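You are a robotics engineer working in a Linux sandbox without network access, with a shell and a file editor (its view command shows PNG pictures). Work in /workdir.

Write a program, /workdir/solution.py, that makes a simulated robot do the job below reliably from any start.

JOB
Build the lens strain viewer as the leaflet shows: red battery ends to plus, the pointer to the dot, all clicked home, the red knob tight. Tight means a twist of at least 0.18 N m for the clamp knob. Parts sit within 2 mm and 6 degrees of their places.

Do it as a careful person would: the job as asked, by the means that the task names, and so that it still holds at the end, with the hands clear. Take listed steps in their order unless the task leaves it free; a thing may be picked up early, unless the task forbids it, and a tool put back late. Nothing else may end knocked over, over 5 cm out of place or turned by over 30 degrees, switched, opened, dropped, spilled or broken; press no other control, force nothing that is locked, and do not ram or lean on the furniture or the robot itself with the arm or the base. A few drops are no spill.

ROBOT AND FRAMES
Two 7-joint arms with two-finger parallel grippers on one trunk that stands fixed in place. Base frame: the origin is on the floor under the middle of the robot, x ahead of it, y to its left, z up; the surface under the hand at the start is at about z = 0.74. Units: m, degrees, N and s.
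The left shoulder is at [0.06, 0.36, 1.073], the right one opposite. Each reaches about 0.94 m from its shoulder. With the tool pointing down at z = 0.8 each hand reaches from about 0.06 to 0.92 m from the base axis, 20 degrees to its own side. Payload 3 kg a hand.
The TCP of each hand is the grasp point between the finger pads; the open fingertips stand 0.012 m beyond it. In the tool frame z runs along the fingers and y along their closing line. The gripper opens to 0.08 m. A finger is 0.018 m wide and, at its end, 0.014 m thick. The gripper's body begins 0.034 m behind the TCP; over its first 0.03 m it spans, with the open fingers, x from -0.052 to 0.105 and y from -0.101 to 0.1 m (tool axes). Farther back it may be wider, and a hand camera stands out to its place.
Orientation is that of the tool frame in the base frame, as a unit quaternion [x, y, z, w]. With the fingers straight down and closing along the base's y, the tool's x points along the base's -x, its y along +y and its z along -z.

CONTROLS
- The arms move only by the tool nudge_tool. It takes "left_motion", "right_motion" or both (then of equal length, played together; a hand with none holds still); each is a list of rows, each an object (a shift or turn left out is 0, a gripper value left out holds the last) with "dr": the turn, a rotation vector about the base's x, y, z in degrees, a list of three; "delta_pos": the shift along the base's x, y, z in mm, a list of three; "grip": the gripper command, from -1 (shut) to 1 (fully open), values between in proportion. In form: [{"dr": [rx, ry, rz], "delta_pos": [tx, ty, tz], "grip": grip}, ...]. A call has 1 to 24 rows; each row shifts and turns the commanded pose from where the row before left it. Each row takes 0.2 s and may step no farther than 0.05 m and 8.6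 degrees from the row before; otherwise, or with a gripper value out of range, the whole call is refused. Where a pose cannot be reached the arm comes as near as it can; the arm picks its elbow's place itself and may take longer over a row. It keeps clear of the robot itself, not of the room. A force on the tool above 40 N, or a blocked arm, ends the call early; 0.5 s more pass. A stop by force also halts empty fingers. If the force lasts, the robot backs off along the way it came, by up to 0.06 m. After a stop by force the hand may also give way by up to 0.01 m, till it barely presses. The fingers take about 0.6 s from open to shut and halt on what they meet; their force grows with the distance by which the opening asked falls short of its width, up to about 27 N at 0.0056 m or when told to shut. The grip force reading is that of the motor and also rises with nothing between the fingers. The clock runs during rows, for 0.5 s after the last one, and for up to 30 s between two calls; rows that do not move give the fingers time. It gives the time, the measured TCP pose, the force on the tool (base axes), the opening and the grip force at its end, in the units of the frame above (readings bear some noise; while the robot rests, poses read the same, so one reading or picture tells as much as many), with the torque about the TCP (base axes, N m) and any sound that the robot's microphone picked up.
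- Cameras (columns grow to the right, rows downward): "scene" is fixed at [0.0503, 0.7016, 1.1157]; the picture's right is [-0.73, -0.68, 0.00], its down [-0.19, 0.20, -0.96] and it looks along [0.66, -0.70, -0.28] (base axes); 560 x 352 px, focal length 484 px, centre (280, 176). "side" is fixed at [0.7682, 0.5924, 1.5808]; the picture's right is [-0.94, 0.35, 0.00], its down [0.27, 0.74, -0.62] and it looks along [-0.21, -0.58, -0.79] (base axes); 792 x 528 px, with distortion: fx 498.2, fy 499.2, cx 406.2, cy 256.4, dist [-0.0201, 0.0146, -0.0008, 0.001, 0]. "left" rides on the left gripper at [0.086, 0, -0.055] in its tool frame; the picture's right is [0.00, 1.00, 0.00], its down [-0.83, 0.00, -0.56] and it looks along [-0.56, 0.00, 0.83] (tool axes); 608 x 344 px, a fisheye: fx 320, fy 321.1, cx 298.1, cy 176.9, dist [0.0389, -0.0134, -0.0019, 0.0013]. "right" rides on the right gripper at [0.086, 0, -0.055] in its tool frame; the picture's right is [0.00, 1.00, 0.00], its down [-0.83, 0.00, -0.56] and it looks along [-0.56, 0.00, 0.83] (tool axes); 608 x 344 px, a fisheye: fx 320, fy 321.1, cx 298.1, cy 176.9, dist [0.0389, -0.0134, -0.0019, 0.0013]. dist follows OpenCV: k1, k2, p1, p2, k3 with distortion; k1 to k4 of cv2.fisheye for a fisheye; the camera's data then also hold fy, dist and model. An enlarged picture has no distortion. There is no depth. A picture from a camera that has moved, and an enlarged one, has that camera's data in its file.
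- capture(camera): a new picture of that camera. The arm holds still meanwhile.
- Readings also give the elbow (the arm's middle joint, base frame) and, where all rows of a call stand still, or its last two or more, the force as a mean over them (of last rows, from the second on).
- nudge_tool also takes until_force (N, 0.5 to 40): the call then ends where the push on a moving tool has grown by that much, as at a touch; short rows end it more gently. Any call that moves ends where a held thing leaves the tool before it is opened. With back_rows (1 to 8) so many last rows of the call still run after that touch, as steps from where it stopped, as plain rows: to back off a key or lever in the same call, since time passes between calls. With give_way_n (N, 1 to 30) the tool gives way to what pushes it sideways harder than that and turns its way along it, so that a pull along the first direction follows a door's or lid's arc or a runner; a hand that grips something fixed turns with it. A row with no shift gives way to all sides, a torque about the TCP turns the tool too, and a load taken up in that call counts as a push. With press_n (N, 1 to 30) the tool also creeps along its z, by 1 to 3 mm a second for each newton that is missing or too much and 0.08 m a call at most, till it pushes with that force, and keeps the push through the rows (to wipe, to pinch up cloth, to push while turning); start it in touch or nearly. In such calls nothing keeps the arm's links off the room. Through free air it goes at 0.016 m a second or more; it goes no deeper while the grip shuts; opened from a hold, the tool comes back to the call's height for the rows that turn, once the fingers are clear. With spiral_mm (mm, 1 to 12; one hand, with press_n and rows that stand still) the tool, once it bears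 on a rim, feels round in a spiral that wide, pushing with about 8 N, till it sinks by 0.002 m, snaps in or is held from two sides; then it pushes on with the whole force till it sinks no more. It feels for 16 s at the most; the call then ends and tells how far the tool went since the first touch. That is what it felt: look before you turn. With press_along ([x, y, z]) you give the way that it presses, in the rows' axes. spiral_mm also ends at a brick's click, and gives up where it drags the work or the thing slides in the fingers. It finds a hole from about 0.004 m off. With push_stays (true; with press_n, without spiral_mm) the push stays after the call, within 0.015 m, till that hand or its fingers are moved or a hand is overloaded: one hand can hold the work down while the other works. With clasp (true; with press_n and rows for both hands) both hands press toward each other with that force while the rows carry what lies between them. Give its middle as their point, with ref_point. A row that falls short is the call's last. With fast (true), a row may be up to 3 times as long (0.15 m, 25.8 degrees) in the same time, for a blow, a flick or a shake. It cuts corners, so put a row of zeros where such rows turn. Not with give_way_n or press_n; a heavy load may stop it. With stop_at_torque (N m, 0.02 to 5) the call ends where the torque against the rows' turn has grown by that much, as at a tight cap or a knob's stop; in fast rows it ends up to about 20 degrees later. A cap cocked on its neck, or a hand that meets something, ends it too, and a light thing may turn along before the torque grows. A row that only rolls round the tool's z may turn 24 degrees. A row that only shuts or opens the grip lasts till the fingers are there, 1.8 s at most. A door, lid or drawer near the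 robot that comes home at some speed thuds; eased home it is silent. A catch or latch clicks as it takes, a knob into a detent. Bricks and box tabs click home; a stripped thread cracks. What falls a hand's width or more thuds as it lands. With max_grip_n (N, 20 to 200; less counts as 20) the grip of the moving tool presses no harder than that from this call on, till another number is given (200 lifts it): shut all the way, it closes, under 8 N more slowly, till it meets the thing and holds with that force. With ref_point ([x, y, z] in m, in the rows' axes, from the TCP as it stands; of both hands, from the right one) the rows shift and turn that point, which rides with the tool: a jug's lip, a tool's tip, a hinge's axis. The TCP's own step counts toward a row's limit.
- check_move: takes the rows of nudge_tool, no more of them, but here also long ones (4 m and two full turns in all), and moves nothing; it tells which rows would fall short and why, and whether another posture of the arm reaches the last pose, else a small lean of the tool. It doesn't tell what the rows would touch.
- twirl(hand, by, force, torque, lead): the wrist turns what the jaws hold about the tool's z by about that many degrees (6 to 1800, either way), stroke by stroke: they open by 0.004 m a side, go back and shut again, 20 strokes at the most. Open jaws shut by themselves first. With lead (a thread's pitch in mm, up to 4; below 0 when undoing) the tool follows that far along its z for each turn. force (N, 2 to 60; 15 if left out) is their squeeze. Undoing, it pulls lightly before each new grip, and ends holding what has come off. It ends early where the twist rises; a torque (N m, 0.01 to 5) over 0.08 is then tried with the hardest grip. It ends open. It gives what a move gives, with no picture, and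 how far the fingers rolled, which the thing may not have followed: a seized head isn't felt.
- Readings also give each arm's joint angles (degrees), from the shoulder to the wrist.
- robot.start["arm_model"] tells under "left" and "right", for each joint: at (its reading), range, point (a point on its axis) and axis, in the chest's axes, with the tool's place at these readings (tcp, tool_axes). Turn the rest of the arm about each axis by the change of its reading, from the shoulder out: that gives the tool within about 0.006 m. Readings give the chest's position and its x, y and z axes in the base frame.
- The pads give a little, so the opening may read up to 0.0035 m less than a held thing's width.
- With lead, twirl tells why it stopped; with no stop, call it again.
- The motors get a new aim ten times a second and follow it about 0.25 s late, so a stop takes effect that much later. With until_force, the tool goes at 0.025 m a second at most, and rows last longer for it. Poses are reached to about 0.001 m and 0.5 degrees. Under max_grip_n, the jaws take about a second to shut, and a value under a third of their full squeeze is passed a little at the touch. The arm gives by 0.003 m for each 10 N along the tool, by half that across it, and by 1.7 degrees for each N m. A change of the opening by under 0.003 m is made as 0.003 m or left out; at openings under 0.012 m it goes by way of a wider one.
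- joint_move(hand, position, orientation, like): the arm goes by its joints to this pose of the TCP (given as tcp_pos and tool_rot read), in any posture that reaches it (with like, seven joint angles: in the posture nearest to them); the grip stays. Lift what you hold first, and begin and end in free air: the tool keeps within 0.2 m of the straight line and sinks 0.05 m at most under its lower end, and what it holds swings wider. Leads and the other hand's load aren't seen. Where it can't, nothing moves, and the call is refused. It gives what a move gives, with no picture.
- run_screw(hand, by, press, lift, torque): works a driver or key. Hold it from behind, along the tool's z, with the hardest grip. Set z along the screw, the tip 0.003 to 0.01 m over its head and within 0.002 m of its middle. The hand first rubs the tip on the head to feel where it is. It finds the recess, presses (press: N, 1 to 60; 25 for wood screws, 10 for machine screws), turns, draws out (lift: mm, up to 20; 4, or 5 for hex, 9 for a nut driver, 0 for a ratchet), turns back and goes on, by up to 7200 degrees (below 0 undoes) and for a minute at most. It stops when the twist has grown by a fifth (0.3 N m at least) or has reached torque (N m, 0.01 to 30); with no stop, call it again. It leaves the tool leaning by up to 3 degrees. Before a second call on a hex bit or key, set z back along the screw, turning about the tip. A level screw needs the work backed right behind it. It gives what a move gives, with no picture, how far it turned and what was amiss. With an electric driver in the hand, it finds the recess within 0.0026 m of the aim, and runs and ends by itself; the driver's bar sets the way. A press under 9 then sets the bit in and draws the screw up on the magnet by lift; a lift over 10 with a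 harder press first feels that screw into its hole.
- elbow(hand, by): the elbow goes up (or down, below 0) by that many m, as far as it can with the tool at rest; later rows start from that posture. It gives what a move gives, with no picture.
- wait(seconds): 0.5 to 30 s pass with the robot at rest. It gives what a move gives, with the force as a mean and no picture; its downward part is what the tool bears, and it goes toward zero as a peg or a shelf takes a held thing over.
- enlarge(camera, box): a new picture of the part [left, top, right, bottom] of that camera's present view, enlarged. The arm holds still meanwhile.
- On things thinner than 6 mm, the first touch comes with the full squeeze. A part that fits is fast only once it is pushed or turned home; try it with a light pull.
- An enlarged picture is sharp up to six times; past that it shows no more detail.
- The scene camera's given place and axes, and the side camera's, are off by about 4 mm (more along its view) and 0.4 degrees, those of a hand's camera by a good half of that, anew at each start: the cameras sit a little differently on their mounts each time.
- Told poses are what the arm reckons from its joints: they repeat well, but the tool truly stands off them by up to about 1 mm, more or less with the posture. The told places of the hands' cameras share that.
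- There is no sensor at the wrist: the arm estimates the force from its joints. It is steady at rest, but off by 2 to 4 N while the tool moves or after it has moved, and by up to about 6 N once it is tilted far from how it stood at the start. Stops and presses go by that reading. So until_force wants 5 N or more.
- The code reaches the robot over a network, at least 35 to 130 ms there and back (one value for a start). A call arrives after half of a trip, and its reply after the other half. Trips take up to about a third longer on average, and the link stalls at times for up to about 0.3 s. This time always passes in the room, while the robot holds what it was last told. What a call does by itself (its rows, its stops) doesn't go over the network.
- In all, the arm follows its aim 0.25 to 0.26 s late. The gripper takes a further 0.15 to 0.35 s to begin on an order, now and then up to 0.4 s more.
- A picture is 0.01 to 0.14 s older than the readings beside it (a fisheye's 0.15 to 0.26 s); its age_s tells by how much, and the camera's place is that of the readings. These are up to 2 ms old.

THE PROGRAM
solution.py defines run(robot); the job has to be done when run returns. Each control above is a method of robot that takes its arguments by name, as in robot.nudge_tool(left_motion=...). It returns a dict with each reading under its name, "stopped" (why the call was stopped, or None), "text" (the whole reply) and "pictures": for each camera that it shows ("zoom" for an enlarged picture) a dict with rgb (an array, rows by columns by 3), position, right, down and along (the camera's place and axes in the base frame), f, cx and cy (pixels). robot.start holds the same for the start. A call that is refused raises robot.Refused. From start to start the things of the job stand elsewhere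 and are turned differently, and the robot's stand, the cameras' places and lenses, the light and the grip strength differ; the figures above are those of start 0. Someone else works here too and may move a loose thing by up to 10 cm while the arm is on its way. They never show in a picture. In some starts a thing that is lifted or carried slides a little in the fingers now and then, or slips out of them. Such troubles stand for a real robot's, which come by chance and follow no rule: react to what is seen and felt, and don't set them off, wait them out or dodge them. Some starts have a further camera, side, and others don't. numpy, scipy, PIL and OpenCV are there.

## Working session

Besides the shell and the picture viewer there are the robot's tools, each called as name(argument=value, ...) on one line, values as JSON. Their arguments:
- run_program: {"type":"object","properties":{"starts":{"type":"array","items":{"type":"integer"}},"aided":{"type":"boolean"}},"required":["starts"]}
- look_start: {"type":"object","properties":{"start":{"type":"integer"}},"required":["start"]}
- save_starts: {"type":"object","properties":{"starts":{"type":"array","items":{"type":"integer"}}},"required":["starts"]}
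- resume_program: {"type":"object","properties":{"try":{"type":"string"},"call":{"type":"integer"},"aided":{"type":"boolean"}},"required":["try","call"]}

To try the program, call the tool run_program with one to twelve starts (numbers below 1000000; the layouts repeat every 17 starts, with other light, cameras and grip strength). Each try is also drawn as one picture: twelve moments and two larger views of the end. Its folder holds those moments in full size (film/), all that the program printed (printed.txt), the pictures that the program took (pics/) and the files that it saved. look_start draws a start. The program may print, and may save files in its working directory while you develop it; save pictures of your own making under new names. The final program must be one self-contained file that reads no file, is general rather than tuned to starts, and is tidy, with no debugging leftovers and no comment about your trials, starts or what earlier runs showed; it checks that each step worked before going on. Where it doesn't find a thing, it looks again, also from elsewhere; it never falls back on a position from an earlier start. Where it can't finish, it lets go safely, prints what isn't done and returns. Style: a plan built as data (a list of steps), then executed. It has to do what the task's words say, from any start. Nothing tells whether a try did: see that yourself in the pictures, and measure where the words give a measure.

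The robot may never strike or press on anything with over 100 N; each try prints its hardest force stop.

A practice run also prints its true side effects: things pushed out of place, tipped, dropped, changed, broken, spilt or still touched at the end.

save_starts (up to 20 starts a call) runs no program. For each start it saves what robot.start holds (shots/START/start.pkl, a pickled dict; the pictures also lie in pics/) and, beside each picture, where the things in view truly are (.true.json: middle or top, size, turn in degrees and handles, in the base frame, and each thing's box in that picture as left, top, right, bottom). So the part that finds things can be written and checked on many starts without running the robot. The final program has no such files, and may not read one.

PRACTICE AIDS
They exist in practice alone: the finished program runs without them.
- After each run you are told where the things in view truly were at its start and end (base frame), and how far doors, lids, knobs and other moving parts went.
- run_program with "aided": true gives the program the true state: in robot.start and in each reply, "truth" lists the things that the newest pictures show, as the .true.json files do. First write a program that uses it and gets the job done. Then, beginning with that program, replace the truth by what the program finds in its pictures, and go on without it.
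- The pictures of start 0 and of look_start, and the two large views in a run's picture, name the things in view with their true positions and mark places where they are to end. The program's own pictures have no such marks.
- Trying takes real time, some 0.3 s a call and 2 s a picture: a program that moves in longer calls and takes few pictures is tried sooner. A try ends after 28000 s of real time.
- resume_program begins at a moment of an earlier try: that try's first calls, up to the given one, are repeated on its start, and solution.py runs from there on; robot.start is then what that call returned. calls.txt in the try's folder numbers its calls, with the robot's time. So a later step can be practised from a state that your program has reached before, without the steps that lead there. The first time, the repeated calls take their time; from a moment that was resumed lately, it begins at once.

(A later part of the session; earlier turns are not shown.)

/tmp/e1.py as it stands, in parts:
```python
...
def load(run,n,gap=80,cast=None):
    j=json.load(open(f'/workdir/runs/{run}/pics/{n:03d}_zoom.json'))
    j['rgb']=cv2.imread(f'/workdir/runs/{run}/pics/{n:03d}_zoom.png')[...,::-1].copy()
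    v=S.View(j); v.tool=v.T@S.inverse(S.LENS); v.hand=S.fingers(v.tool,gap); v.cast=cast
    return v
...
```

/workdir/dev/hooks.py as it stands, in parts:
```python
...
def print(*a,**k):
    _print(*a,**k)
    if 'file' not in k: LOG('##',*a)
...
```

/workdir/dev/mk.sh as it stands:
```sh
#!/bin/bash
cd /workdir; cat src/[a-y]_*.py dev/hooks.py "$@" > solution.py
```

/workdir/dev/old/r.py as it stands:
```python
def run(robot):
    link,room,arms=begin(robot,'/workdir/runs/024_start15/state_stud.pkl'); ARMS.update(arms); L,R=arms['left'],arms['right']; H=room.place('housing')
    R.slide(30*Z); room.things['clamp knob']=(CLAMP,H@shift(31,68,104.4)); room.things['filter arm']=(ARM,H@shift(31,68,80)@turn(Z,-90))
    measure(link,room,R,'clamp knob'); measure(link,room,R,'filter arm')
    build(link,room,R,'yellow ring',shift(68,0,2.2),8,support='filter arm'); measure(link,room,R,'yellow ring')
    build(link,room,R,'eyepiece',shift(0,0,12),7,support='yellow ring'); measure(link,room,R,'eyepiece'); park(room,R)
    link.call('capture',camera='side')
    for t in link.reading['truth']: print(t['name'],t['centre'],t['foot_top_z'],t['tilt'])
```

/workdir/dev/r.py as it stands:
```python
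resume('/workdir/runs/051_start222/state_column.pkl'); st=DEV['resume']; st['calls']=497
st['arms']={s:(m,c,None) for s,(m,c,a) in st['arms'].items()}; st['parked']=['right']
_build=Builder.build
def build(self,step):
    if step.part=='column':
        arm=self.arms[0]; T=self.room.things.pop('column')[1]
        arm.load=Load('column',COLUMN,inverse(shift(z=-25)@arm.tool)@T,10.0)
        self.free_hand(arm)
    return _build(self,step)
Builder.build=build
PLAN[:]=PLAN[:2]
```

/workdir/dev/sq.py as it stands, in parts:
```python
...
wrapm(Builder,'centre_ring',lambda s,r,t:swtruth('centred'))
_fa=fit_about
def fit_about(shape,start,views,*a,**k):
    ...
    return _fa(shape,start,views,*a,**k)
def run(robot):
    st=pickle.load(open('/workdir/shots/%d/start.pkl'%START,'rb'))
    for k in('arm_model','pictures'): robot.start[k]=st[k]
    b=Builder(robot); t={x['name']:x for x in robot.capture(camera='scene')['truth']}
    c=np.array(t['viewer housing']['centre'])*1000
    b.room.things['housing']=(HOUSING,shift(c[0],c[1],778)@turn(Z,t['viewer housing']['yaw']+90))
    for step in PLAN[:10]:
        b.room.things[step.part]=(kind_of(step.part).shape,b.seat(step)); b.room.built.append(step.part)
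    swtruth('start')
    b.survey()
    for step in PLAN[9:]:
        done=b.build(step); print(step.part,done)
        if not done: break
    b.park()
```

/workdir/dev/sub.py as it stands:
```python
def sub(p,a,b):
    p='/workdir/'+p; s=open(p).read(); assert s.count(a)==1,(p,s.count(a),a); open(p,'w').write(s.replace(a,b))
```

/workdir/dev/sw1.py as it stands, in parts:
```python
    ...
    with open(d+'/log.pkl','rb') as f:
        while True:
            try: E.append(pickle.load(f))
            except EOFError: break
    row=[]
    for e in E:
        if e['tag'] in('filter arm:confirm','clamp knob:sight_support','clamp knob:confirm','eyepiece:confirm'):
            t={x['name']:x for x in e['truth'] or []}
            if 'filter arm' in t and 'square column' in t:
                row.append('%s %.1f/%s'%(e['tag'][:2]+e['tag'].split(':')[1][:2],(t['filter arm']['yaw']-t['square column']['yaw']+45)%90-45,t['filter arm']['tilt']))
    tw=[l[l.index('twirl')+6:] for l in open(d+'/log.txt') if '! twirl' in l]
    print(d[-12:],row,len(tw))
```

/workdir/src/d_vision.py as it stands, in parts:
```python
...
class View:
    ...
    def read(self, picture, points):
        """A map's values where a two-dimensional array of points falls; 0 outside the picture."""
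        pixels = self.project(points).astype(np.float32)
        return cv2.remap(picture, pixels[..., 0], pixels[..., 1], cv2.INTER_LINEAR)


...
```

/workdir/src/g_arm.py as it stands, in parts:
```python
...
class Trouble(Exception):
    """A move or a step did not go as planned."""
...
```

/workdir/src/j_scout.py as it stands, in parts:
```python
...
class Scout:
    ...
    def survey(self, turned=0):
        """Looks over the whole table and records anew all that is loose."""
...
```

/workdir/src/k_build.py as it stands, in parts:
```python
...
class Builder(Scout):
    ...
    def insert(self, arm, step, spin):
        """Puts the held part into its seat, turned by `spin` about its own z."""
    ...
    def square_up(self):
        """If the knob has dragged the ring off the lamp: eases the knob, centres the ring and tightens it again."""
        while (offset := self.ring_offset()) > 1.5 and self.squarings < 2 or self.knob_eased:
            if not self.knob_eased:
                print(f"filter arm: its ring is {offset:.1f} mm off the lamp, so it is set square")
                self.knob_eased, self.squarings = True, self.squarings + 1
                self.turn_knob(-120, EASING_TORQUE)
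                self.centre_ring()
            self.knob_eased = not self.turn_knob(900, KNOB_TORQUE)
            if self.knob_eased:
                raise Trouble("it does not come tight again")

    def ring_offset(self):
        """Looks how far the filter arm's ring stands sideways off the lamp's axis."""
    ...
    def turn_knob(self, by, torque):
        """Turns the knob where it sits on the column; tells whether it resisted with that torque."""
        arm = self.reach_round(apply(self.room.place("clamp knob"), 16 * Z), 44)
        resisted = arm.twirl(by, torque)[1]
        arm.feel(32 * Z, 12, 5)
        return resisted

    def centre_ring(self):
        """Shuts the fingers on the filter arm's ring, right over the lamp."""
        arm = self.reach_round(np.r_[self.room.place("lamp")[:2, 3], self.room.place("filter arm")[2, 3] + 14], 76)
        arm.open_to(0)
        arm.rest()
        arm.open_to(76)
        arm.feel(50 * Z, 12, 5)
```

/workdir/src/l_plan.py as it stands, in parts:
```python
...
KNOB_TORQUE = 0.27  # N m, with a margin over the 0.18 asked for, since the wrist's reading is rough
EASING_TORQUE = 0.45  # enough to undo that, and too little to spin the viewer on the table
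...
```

```bash
cd /workdir; for f in runs/03[3-9]*/log.txt runs/04*/log.txt; do n=$(grep '! twirl' $f | sed -E "s/.*fingers rolled: ([-0-9.]+).*stopped: the twist.*/\1T/; s/.*fingers rolled: ([-0-9.]+).*/\1/" | tr '\n' ' '); [ -n "$n" ] && echo -n "$(echo $f | cut -d/ -f2 | sed s/_start/:/) $n| "; done; echo
python - <<'EOF'
import sys; sys.path.insert(0,'dev')
from sub import sub
sub('src/k_build.py','''        while (offset := self.ring_offset()) > 1.5 and self.squarings < 2 or self.knob_eased:
            if not self.knob_eased:
                print(f"filter arm: its ring is {offset:.1f} mm off the lamp, so it is set square")
                self.knob_eased, self.squarings = True, self.squarings + 1
                self.turn_knob(-120, EASING_TORQUE)
                self.centre_ring()
            self.knob_eased = not self.turn_knob(900, KNOB_TORQUE)
            if self.knob_eased:
                raise Trouble("it does not come tight again")
''','''        while True:
            offset = self.ring_offset()
            if not self.knob_eased:
                if offset < 1.5:
                    return
                print(f"filter arm: its ring is {offset:.1f} mm off the lamp")
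                if self.squarings == 2:
                    return
                self.knob_eased, self.squarings = True, self.squarings + 1
                self.turn_knob(-120, EASING_TORQUE)
                self.centre_ring()
            if not self.turn_knob(900, KNOB_TORQUE):
                raise Trouble("it does not come tight again")
            self.knob_eased = False
''')
sub('dev/sq.py','''    b.survey()
''','''    M=pickle.load(open('/workdir/runs/073_start274/mounts.pkl','rb'))
    for a in b.arms: a.mount,a.cast=M[a.side]; b.calibrated.add(a)
    b.survey()
''')
s=open('dev/sq.py').read(); a=s.index('_fa=fit_about'); b=s.index('def run(robot)'); open('dev/sq.py','w').write(s[:a]+s[b:])
EOF
dev/mk.sh dev/sq.py
```

```text
033:53 900.0 900.0 344.0T | 033:65 900.0 900.0 339.0T | 034:72 900.0 900.0 364.0T | 034:73 900.0 900.0 293.0T | 034:74 900.0 900.0 381.0T | 034:75 900.0 900.0 365.0T | 035:68 900.0 900.0 369.0T | 035:76 900.0 900.0 365.0T | 035:77 900.0 900.0 365.0T | 035:79 900.0 900.0 365.0T | 035:80 900.0 900.0 381.0T 22.0T | 035:84 900.0 900.0 365.0T | 036:86 900.0 900.0 366.0T | 036:90 900.0 900.0 344.0T | 036:95 900.0 900.0 385.0T | 036:98 900.0 900.0 354.0T | 037:103 900.0 900.0 354.0T | 037:105 900.0 900.0 354.0T | 037:107 900.0 900.0 381.0T | 037:110 900.0 900.0 365.0T | 037:115 900.0 900.0 356.0T | 038:112 900.0 900.0 355.0T | 039:119 900.0 900.0 354.0T | 039:121 900.0 900.0 370.0T | 039:123 900.0 900.0 364.0T | 039:128 900.0 900.0 354.0T | 042:201 900.0 900.0 365.0T | 046:140 900.0 900.0 365.0T | 046:142 900.0 900.0 333.0T | 046:143 900.0 900.0 364.0T | 046:145 900.0 900.0 355.0T | 047:140 900.0 900.0 376.0T | 047:141 900.0 900.0 344.0T | 047:144 900.0 900.0 369.0T | 
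```

resume_program(try="064_start274", call=527, aided=true)

```text
start 274: the program ran to its end; ended at 1238 s after 185 calls; force stops 0; side effects: none; picture: runs/074_start274/film.png
truly, at the start (base frame, m): diffuser cup middle [0.484, -0.28, 0.766], turned -83.0 degrees; teal filter ring middle [0.684, -0.302, 0.758], turned 110.0 degrees; filter arm middle [0.629, 0.385, 0.771], turned -81.0 degrees; yellow filter ring middle [0.466, -0.152, 0.758], turned -170.0 degrees; eyepiece middle [0.559, -0.331, 0.766], turned -139.0 degrees; battery middle [0.468, 0.324, 0.759], turned -6.0 degrees; battery middle [0.502, 0.216, 0.759], turned 44.0 degrees; battery cover middle [0.528, 0.452, 0.761], turned 84.0 degrees; lamp module middle [0.72, -0.161, 0.763], turned -149.0 degrees; square column middle [0.642, 0.264, 0.821], turned -81.0 degrees; clamp knob middle [0.638, -0.119, 0.759], turned -112.0 degrees; dimmer knob middle [0.543, -0.122, 0.76], turned 76.0 degrees; right strain viewer parts board middle [0.588, -0.221, 0.75], turned -101.0 degrees; left strain viewer parts board middle [0.561, 0.332, 0.755], turned -81.0 degrees; viewer housing middle [0.629, 0.055, 0.764], turned -90.0 degrees; strain viewer leaflet middle [0.915, 0.104, 0.873], turned -72.0 degrees
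truly, at the end (base frame, m): diffuser cup middle [0.659, 0.055, 0.792], turned -83.0 degrees; teal filter ring middle [0.66, 0.055, 0.804], turned 85.0 degrees; filter arm middle [0.659, 0.081, 0.87], turned -89.0 degrees; yellow filter ring middle [0.66, 0.055, 0.87], turned 65.0 degrees; eyepiece middle [0.66, 0.055, 0.886], turned -138.0 degrees; battery cover middle [0.591, 0.054, 0.783], turned 90.0 degrees; square column middle [0.659, 0.122, 0.829], turned -90.0 degrees; clamp knob middle [0.659, 0.122, 0.89], turned -108.0 degrees; dimmer knob middle [0.662, -0.012, 0.786], turned -90.0 degrees
   TRUTH start arm ([657, 81, 870], -93.0, 0) col ([659, 122, 829], -90.0, 0) hous ([628, 54, 764], -90.0, 0) knob ([659, 122, 890], -108.0, 0)
ring_offset 4.21 1s arm yaw -93.3 housing yaw 0.3
   TRUTH  arm ([657, 81, 870], -93.0, 0) col ([659, 122, 829], -90.0, 0) hous ([628, 54, 764], -90.0, 0) knob ([659, 122, 890], -108.0, 0)
filter arm: its ring is 4.2 mm off the lamp
   TRUTH turn_knob -120 False arm ([657, 81, 870], -93.0, 0) col ([659, 122, 829], -90.0, 0) hous ([628, 54, 764], -90.0, 0) knob ([659, 122, 890], -4.0, 0)
   TRUTH centred arm ([659, 81, 870], -89.0, 1) col ([659, 122, 829], -90.0, 0) hous ([628, 54, 764], -90.0, 0) knob ([659, 122, 890], -4.0, 0)
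   TRUTH turn_knob 900 True arm ([659, 81, 870], -89.0, 0) col ([659, 122, 829], -90.0, 0) hous ([628, 54, 764], -90.0, 0) knob ([659, 122, 890], -108.0, 0)
ring_offset 0.42 1s arm yaw -89.4 housing yaw 0.4
   TRUTH  arm ([659, 81, 870], -89.0, 0) col ([659, 122, 829], -90.0, 0) hous ([628, 54, 764], -90.0, 0) knob ([659, 122, 890], -108.0, 0)
clamp knob True
yellow ring True
eyepiece True
```

```bash
cd /workdir; cat src/[a-y]_*.py > solution.py; awk 'length>120' solution.py; python -c "import solution" && cp solution.py dev/old/solution_075.py; python -m pyflakes solution.py 2>&1 | head; wc -l solution.py; diff dev/old/solution_063.py solution.py
```

```text
python3.13: No module named pyflakes
2259 solution.py
1176a1177,1183
>     def twirl(self, by, torque):
>         """Turns a knob along its thread; gives the degrees rolled, and whether the twist rose to that torque."""
>         reply = self.link.call("twirl", hand=self.side, by=by, force=15, torque=torque,
>                                lead=THREAD_PITCH if by > 0 else -THREAD_PITCH)
>         self.aim = self.tool
>         return abs(reply["fingers rolled"]), "torque asked" in str(reply["stopped"])
> 
1817c1824
<         self.fast = set()
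---
>         self.fast, self.knob_eased, self.squarings = set(), False, 0
1826,1827c1833,1837
<                 arm, hold = self.fetch(step)
<                 self.insert(arm, step, inverse(self.seat(step)) @ hold.goal)
---
>                 if step.part not in self.room.built:
>                     arm, hold = self.fetch(step)
>                     self.insert(arm, step, inverse(self.seat(step)) @ hold.goal)
>                 if step.finish == "screw":
>                     self.square_up()
2008c2018
<                     self.fit_swivel(view, held)
---
>                     self.fit_swivel([view], [held])
2013c2023
<     def fit_swivel(self, view, held):
---
>     def fit_swivel(self, views, hiding=()):
2015,2016c2025,2026
<         T, others = self.room.place("filter arm"), [*self.room.bodies("filter arm"), held]
<         matches = [fit(ARM, T @ turn(Z, a), [view], (2.5, 1.5, 0.8, 0.4), (0.5, 0.5, 0.5, 0.02, 0.02, 3), others=others)
---
>         T, others = self.room.place("filter arm"), [*self.room.bodies("filter arm"), *hiding]
>         matches = [fit(ARM, T @ turn(Z, a), views, (2.5, 1.5, 0.8, 0.4), (0.5, 0.5, 0.5, 0.02, 0.02, 3), others=others)
2114,2117c2124,2126
<             reply = self.link.call("twirl", hand=arm.side, by=900, force=15, torque=KNOB_TORQUE, lead=THREAD_PITCH)
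<             arm.aim, turns = arm.tool, turns + abs(reply["fingers rolled"]) / 360
<             down = turns > THREAD_TURNS - 1 or (arm.tool @ load.T)[2, 3] - goal[2, 3] < 1.5
<             tight = down and "torque asked" in str(reply["stopped"])
---
>             rolled, resisted = arm.twirl(900, KNOB_TORQUE)
>             turns += rolled / 360
>             tight = resisted and (turns > THREAD_TURNS - 1 or (arm.tool @ load.T)[2, 3] - goal[2, 3] < 1.5)
2146a2156,2214
>     # ---- setting the filter arm square
> 
>     def square_up(self):
>         """If the knob has dragged the ring off the lamp: eases the knob, centres the ring and tightens it again."""
>         while True:
>             offset = self.ring_offset()
>             if not self.knob_eased:
>                 if offset < 1.5:
>                     return
>                 print(f"filter arm: its ring is {offset:.1f} mm off the lamp")
>                 if self.squarings == 2:
>                     return
>                 self.knob_eased, self.squarings = True, self.squarings + 1
>                 self.turn_knob(-120, EASING_TORQUE)
>                 self.centre_ring()
>             if not self.turn_knob(900, KNOB_TORQUE):
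>                 raise Trouble("it does not come tight again")
>             self.knob_eased = False
> 
>     def ring_offset(self):
>         """Looks how far the filter arm's ring stands sideways off the lamp's axis."""
>         room = self.room
>         arm = min(self.arms, key=lambda each: each in self.parked)
>         views = list(self.look_round(arm, room.middle("filter arm"), 200, 140, 2, "filter arm"))
>         if not self.fit_housing(views):
>             self.seek_housing(arm)
>         self.fit_swivel(views)
>         return abs((inverse(room.place("filter arm")) @ room.place("lamp"))[1, 3])
> 
>     def reach_round(self, point, gap):
>         """Lowers open fingers round a point, upright and closing across the filter arm; gives the arm."""
>         room = self.room
>         for arm, yaw in product(sorted(self.arms, key=lambda each: each in self.parked), (-90, 90)):
>             tool = upright(point, heading(room.place("housing")[:3, 0]) + yaw * arm.out)
>             if room.hand_space(tool, gap) > 2 and room.posture(arm, tool) is not None:
>                 arm.open_to(gap)
>                 self.go(arm, shift(z=35) @ tool)
>                 arm.trim(shift(z=35) @ tool)
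>                 if arm.feel(-35 * Z, 8, 4):
>                     raise Trouble("the hand met something on its way down")
>                 arm.trim(tool)
>                 return arm
>         raise Trouble("no hand can get at it")
> 
>     def turn_knob(self, by, torque):
>         """Turns the knob where it sits on the column; tells whether it resisted with that torque."""
>         arm = self.reach_round(apply(self.room.place("clamp knob"), 16 * Z), 44)
>         resisted = arm.twirl(by, torque)[1]
>         arm.feel(32 * Z, 12, 5)
>         return resisted
> 
>     def centre_ring(self):
>         """Shuts the fingers on the filter arm's ring, right over the lamp."""
>         arm = self.reach_round(np.r_[self.room.place("lamp")[:2, 3], self.room.place("filter arm")[2, 3] + 14], 76)
>         arm.open_to(0)
>         arm.rest()
>         arm.open_to(76)
>         arm.feel(50 * Z, 12, 5)
> 
2150a2219
> EASING_TORQUE = 0.45  # enough to undo that, and too little to spin the viewer on the table
```

run_program(starts=[276,277,278,279,280,281])

```text
start 276: the program ran to its end; ended at 1090 s after 610 calls; force stops 0; side effects: none; picture: runs/075_start276/film.png
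truly, at the start (base frame, m): diffuser cup middle [0.491, -0.305, 0.766], turned 104.0 degrees; teal filter ring middle [0.474, -0.387, 0.757], turned 112.0 degrees; filter arm middle [0.626, 0.254, 0.771], turned -86.0 degrees; yellow filter ring middle [0.472, -0.21, 0.756], turned 108.0 degrees; eyepiece middle [0.649, -0.453, 0.766], turned 77.0 degrees; battery middle [0.518, 0.325, 0.759], turned -168.0 degrees; battery middle [0.516, 0.271, 0.759], turned -151.0 degrees; battery cover middle [0.513, 0.11, 0.761], turned -156.0 degrees; lamp module middle [0.61, -0.381, 0.763], turned 51.0 degrees; square column middle [0.63, 0.132, 0.821], turned -86.0 degrees; clamp knob middle [0.705, -0.256, 0.759], turned 59.0 degrees; dimmer knob middle [0.705, -0.186, 0.752], turned -3.0 degrees; left strain viewer parts board middle [0.554, 0.207, 0.755], turned -86.0 degrees; right strain viewer parts board middle [0.605, -0.333, 0.75], turned -91.0 degrees; viewer housing middle [0.629, -0.045, 0.764], turned -90.0 degrees
truly, at the end (base frame, m): diffuser cup middle [0.659, -0.044, 0.792], turned 97.0 degrees; teal filter ring middle [0.66, -0.044, 0.804], turned 160.0 degrees; filter arm middle [0.659, -0.017, 0.87], turned -90.0 degrees; yellow filter ring middle [0.659, -0.044, 0.87], turned -1.0 degrees; eyepiece middle [0.659, -0.045, 0.886], turned 77.0 degrees; battery middle [0.591, -0.016, 0.766], turned -90.0 degrees; battery middle [0.591, -0.073, 0.766], turned -90.0 degrees; battery cover middle [0.591, -0.044, 0.783], turned 90.0 degrees; lamp module middle [0.659, -0.045, 0.79], turned 90.0 degrees; square column middle [0.659, 0.024, 0.829], turned 0.0 degrees; clamp knob middle [0.659, 0.024, 0.89], turned 40.0 degrees; dimmer knob middle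 [0.661, -0.11, 0.786], turned -92.0 degrees
battery 1: built in
battery 2: built in
cover: built in
dimmer knob: built in
lamp: built in
diffuser cup: built in
teal ring: built in
column: built in
filter arm: built in
clamp knob: built in
yellow ring: built in
eyepiece: built in

start 277: the program ran to its end; ended at 1117 s after 643 calls; force stops 0; side effects: none; picture: runs/075_start277/film.png
truly, at the start (base frame, m): diffuser cup middle [0.638, -0.34, 0.766], turned 43.0 degrees; teal filter ring middle [0.482, -0.317, 0.758], turned 75.0 degrees; filter arm middle [0.602, 0.416, 0.771], turned -85.0 degrees; yellow filter ring middle [0.67, -0.214, 0.761], turned -155.0 degrees; eyepiece middle [0.535, -0.22, 0.766], turned 80.0 degrees; battery middle [0.509, 0.149, 0.747], turned 37.0 degrees; battery middle [0.362, 0.402, 0.747], turned -139.0 degrees; battery cover middle [0.529, 0.314, 0.761], turned -91.0 degrees; lamp module middle [0.527, -0.11, 0.763], turned -58.0 degrees; square column middle [0.608, 0.294, 0.821], turned -85.0 degrees; clamp knob middle [0.462, -0.155, 0.759], turned 92.0 degrees; dimmer knob middle [0.433, -0.112, 0.752], turned 83.0 degrees; right strain viewer parts board middle [0.568, -0.219, 0.75], turned -96.0 degrees; left strain viewer parts board middle [0.531, 0.368, 0.755], turned -85.0 degrees; strain viewer leaflet middle [0.836, -0.067, 0.873], turned -95.0 degrees; viewer housing middle [0.579, 0.055, 0.764], turned -90.0 degrees
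truly, at the end (base frame, m): diffuser cup middle [0.609, 0.056, 0.792], turned 46.0 degrees; teal filter ring middle [0.609, 0.056, 0.804], turned 75.0 degrees; filter arm middle [0.609, 0.083, 0.87], turned -90.0 degrees; yellow filter ring middle [0.61, 0.055, 0.87], turned -139.0 degrees; eyepiece middle [0.61, 0.055, 0.886], turned 86.0 degrees; battery middle [0.541, 0.084, 0.767], turned -89.0 degrees; battery middle [0.541, 0.026, 0.766], turned -90.0 degrees; battery cover middle [0.541, 0.055, 0.783], turned -90.0 degrees; lamp module middle [0.609, 0.055, 0.79], turned -90.0 degrees; square column middle [0.609, 0.123, 0.829], turned 0.0 degrees; clamp knob middle [0.609, 0.123, 0.89], turned 95.0 degrees; dimmer knob middle [0.611, -0.011, 0.786], turned -89.0 degrees
battery 1: built in
battery 2: built in
cover: it does not show well in the fingers
cover: built in
dimmer knob: built in
lamp: built in
diffuser cup: built in
teal ring: built in
column: built in
filter arm: built in
clamp knob: built in
yellow ring: built in
eyepiece: built in

start 278: the program ran to its end; ended at 1020 s after 595 calls; force stops 0; side effects: none; picture: runs/075_start278/film.png
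truly, at the start (base frame, m): diffuser cup middle [0.524, -0.209, 0.766], turned -120.0 degrees; teal filter ring middle [0.491, -0.329, 0.758], turned 85.0 degrees; filter arm middle [0.657, 0.412, 0.771], turned -83.0 degrees; yellow filter ring middle [0.713, -0.174, 0.757], turned -49.0 degrees; eyepiece middle [0.6, -0.32, 0.766], turned -87.0 degrees; battery middle [0.54, 0.376, 0.759], turned 134.0 degrees; battery middle [0.79, 0.368, 0.747], turned -48.0 degrees; battery cover middle [0.514, 0.236, 0.761], turned 172.0 degrees; lamp module middle [0.514, -0.122, 0.762], turned -93.0 degrees; square column middle [0.666, 0.29, 0.821], turned -83.0 degrees; clamp knob middle [0.64, -0.256, 0.759], turned -125.0 degrees; dimmer knob middle [0.59, -0.084, 0.752], turned -3.0 degrees; right strain viewer parts board middle [0.575, -0.226, 0.75], turned -93.0 degrees; left strain viewer parts board middle [0.588, 0.361, 0.755], turned -83.0 degrees; viewer housing middle [0.629, 0.055, 0.764], turned -90.0 degrees
truly, at the end (base frame, m): diffuser cup middle [0.659, 0.057, 0.792], turned -116.0 degrees; teal filter ring middle [0.66, 0.057, 0.804], turned 93.0 degrees; filter arm middle [0.659, 0.084, 0.87], turned -90.0 degrees; yellow filter ring middle [0.66, 0.057, 0.87], turned 1.0 degrees; eyepiece middle [0.66, 0.057, 0.886], turned -86.0 degrees; battery middle [0.591, 0.027, 0.766], turned -90.0 degrees; battery middle [0.591, 0.085, 0.767], turned -89.0 degrees; battery cover middle [0.591, 0.056, 0.783], turned 90.0 degrees; lamp module middle [0.659, 0.056, 0.79], turned -90.0 degrees; square column middle [0.659, 0.124, 0.829], turned 0.0 degrees; clamp knob middle [0.659, 0.124, 0.89], turned -127.0 degrees; dimmer knob middle [0.661, -0.01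, 0.786], turned -90.0 degrees
battery 1: built in
battery 2: built in
cover: built in
dimmer knob: built in
lamp: built in
diffuser cup: built in
teal ring: built in
column: built in
filter arm: built in
clamp knob: built in
yellow ring: built in
eyepiece: built in

start 279: the program ran to its end; ended at 1078 s after 572 calls; force stops 0; side effects: none; picture: runs/075_start279/film.png
truly, at the start (base frame, m): diffuser cup middle [0.493, -0.413, 0.761], turned -90.0 degrees; teal filter ring middle [0.581, -0.393, 0.758], turned 117.0 degrees; filter arm middle [0.615, 0.323, 0.771], turned -95.0 degrees; yellow filter ring middle [0.567, -0.309, 0.761], turned 123.0 degrees; eyepiece middle [0.662, -0.388, 0.766], turned 97.0 degrees; battery middle [0.442, 0.171, 0.759], turned 34.0 degrees; battery middle [0.69, 0.249, 0.747], turned -98.0 degrees; battery cover middle [0.52, 0.297, 0.761], turned 110.0 degrees; lamp module middle [0.41, -0.154, 0.751], turned 137.0 degrees; square column middle [0.6, 0.202, 0.821], turned -95.0 degrees; clamp knob middle [0.528, -0.215, 0.759], turned -147.0 degrees; dimmer knob middle [0.677, -0.258, 0.76], turned 134.0 degrees; left strain viewer parts board middle [0.537, 0.287, 0.755], turned -95.0 degrees; right strain viewer parts board middle [0.571, -0.269, 0.75], turned -88.0 degrees; viewer housing middle [0.579, 0.005, 0.764], turned -90.0 degrees; strain viewer leaflet middle [0.885, 0.079, 0.873], turned -97.0 degrees
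truly, at the end (base frame, m): diffuser cup middle [0.61, 0.006, 0.792], turned -136.0 degrees; teal filter ring middle [0.61, 0.006, 0.804], turned 116.0 degrees; filter arm middle [0.609, 0.033, 0.87], turned -90.0 degrees; yellow filter ring middle [0.61, 0.006, 0.87], turned 130.0 degrees; eyepiece middle [0.61, 0.006, 0.886], turned 97.0 degrees; battery middle [0.541, -0.023, 0.766], turned -90.0 degrees; battery middle [0.541, 0.034, 0.767], turned -90.0 degrees; battery cover middle [0.541, 0.005, 0.783], turned 90.0 degrees; lamp module middle [0.609, 0.005, 0.79], turned 90.0 degrees; square column middle [0.609, 0.074, 0.829], turned -90.0 degrees; clamp knob middle [0.609, 0.073, 0.89], turned -131.0 degrees; dimmer knob middle [0.611, -0.06, 0.786], turned -90.0 degrees
battery 1: built in
battery 2: built in
cover: built in
dimmer knob: built in
lamp: built in
diffuser cup: built in
teal ring: built in
column: built in
filter arm: built in
clamp knob: built in
yellow ring: built in
eyepiece: built in

start 280: the program ran to its end; ended at 1265 s after 713 calls; force stops 0; side effects: none; picture: runs/075_start280/film.png
truly, at the start (base frame, m): diffuser cup middle [0.5, -0.227, 0.766], turned -151.0 degrees; teal filter ring middle [0.678, -0.386, 0.758], turned 148.0 degrees; filter arm middle [0.653, 0.304, 0.771], turned -90.0 degrees; yellow filter ring middle [0.496, -0.341, 0.761], turned 0.0 degrees; eyepiece middle [0.594, -0.37, 0.766], turned 168.0 degrees; battery middle [0.517, 0.164, 0.759], turned -41.0 degrees; battery middle [0.596, 0.18, 0.759], turned -66.0 degrees; battery cover middle [0.563, 0.311, 0.761], turned -90.0 degrees; lamp module middle [0.772, -0.209, 0.751], turned -159.0 degrees; square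 column middle [0.649, 0.182, 0.821], turned -90.0 degrees; clamp knob middle [0.602, -0.265, 0.759], turned -118.0 degrees; dimmer knob middle [0.668, -0.253, 0.76], turned -24.0 degrees; right strain viewer parts board middle [0.595, -0.279, 0.75], turned -93.0 degrees; left strain viewer parts board middle [0.579, 0.261, 0.755], turned -90.0 degrees; viewer housing middle [0.629, 0.005, 0.764], turned -90.0 degrees; strain viewer leaflet middle [0.91, -0.06, 0.873], turned -100.0 degrees
truly, at the end (base frame, m): diffuser cup middle [0.659, 0.006, 0.792], turned -144.0 degrees; teal filter ring middle [0.659, 0.006, 0.804], turned 145.0 degrees; filter arm middle [0.659, 0.033, 0.87], turned -90.0 degrees; yellow filter ring middle [0.659, 0.006, 0.87], turned 3.0 degrees; eyepiece middle [0.659, 0.006, 0.886], turned 168.0 degrees; battery middle [0.591, 0.034, 0.766], turned -90.0 degrees; battery middle [0.591, -0.023, 0.767], turned -90.0 degrees; battery cover middle [0.591, 0.006, 0.783], turned 90.0 degrees; lamp module middle [0.659, 0.006, 0.79], turned -90.0 degrees; square column middle [0.659, 0.074, 0.829], turned 0.0 degrees; clamp knob middle [0.659, 0.074, 0.89], turned -120.0 degrees; dimmer knob middle [0.661, -0.06, 0.786], turned -91.0 degrees
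battery 1: built in
battery 2: built in
cover: the left arm was stopped: stopped in row 4 (left hand): the held thing left the tool; the commanded pose is now the measured one
cover: built in
dimmer knob: built in
lamp: built in
diffuser cup: built in
teal ring: built in
column: built in
filter arm: built in
clamp knob: built in
yellow ring: the right arm was stopped: stopped (right hand): the held thing left the tool; the commanded pose is now the measured one
yellow ring: built in
eyepiece: built in

start 281: the program ran to its end; ended at 990 s after 568 calls; force stops 0; side effects: none; picture: runs/075_start281/film.png
truly, at the start (base frame, m): diffuser cup middle [0.436, -0.214, 0.766], turned -91.0 degrees; teal filter ring middle [0.454, -0.339, 0.758], turned -135.0 degrees; filter arm middle [0.617, 0.314, 0.771], turned -92.0 degrees; yellow filter ring middle [0.55, -0.387, 0.758], turned -177.0 degrees; eyepiece middle [0.576, -0.187, 0.766], turned -7.0 degrees; battery middle [0.421, 0.364, 0.759], turned 147.0 degrees; battery middle [0.516, 0.182, 0.759], turned -178.0 degrees; battery cover middle [0.526, 0.273, 0.761], turned -101.0 degrees; lamp module middle [0.654, -0.35, 0.763], turned 135.0 degrees; square column middle [0.608, 0.192, 0.821], turned -92.0 degrees; clamp knob middle [0.502, -0.193, 0.759], turned 171.0 degrees; dimmer knob middle [0.651, -0.213, 0.76], turned -105.0 degrees; right strain viewer parts board middle [0.55, -0.254, 0.75], turned -91.0 degrees; left strain viewer parts board middle [0.541, 0.274, 0.755], turned -92.0 degrees; viewer housing middle [0.579, 0.005, 0.764], turned -90.0 degrees; strain viewer leaflet middle [0.882, -0.069, 0.873], turned -106.0 degrees
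truly, at the end (base frame, m): diffuser cup middle [0.609, 0.006, 0.792], turned -90.0 degrees; teal filter ring middle [0.61, 0.006, 0.804], turned -137.0 degrees; filter arm middle [0.61, 0.033, 0.87], turned -90.0 degrees; yellow filter ring middle [0.609, 0.006, 0.87], turned 140.0 degrees; eyepiece middle [0.609, 0.006, 0.886], turned -7.0 degrees; battery middle [0.541, -0.023, 0.767], turned -90.0 degrees; battery middle [0.541, 0.034, 0.766], turned -90.0 degrees; battery cover middle [0.541, 0.006, 0.783], turned -90.0 degrees; lamp module middle [0.609, 0.005, 0.79], turned 90.0 degrees; square column middle [0.609, 0.073, 0.829], turned -90.0 degrees; clamp knob middle [0.609, 0.073, 0.89], turned -167.0 degrees; dimmer knob middle [0.611, -0.061, 0.786], turned -91.0 degrees
battery 1: built in
battery 2: it is no longer where it was
battery 2: built in
cover: built in
dimmer knob: built in
lamp: built in
diffuser cup: built in
teal ring: built in
column: built in
filter arm: built in
clamp knob: built in
yellow ring: built in
eyepiece: built in
```

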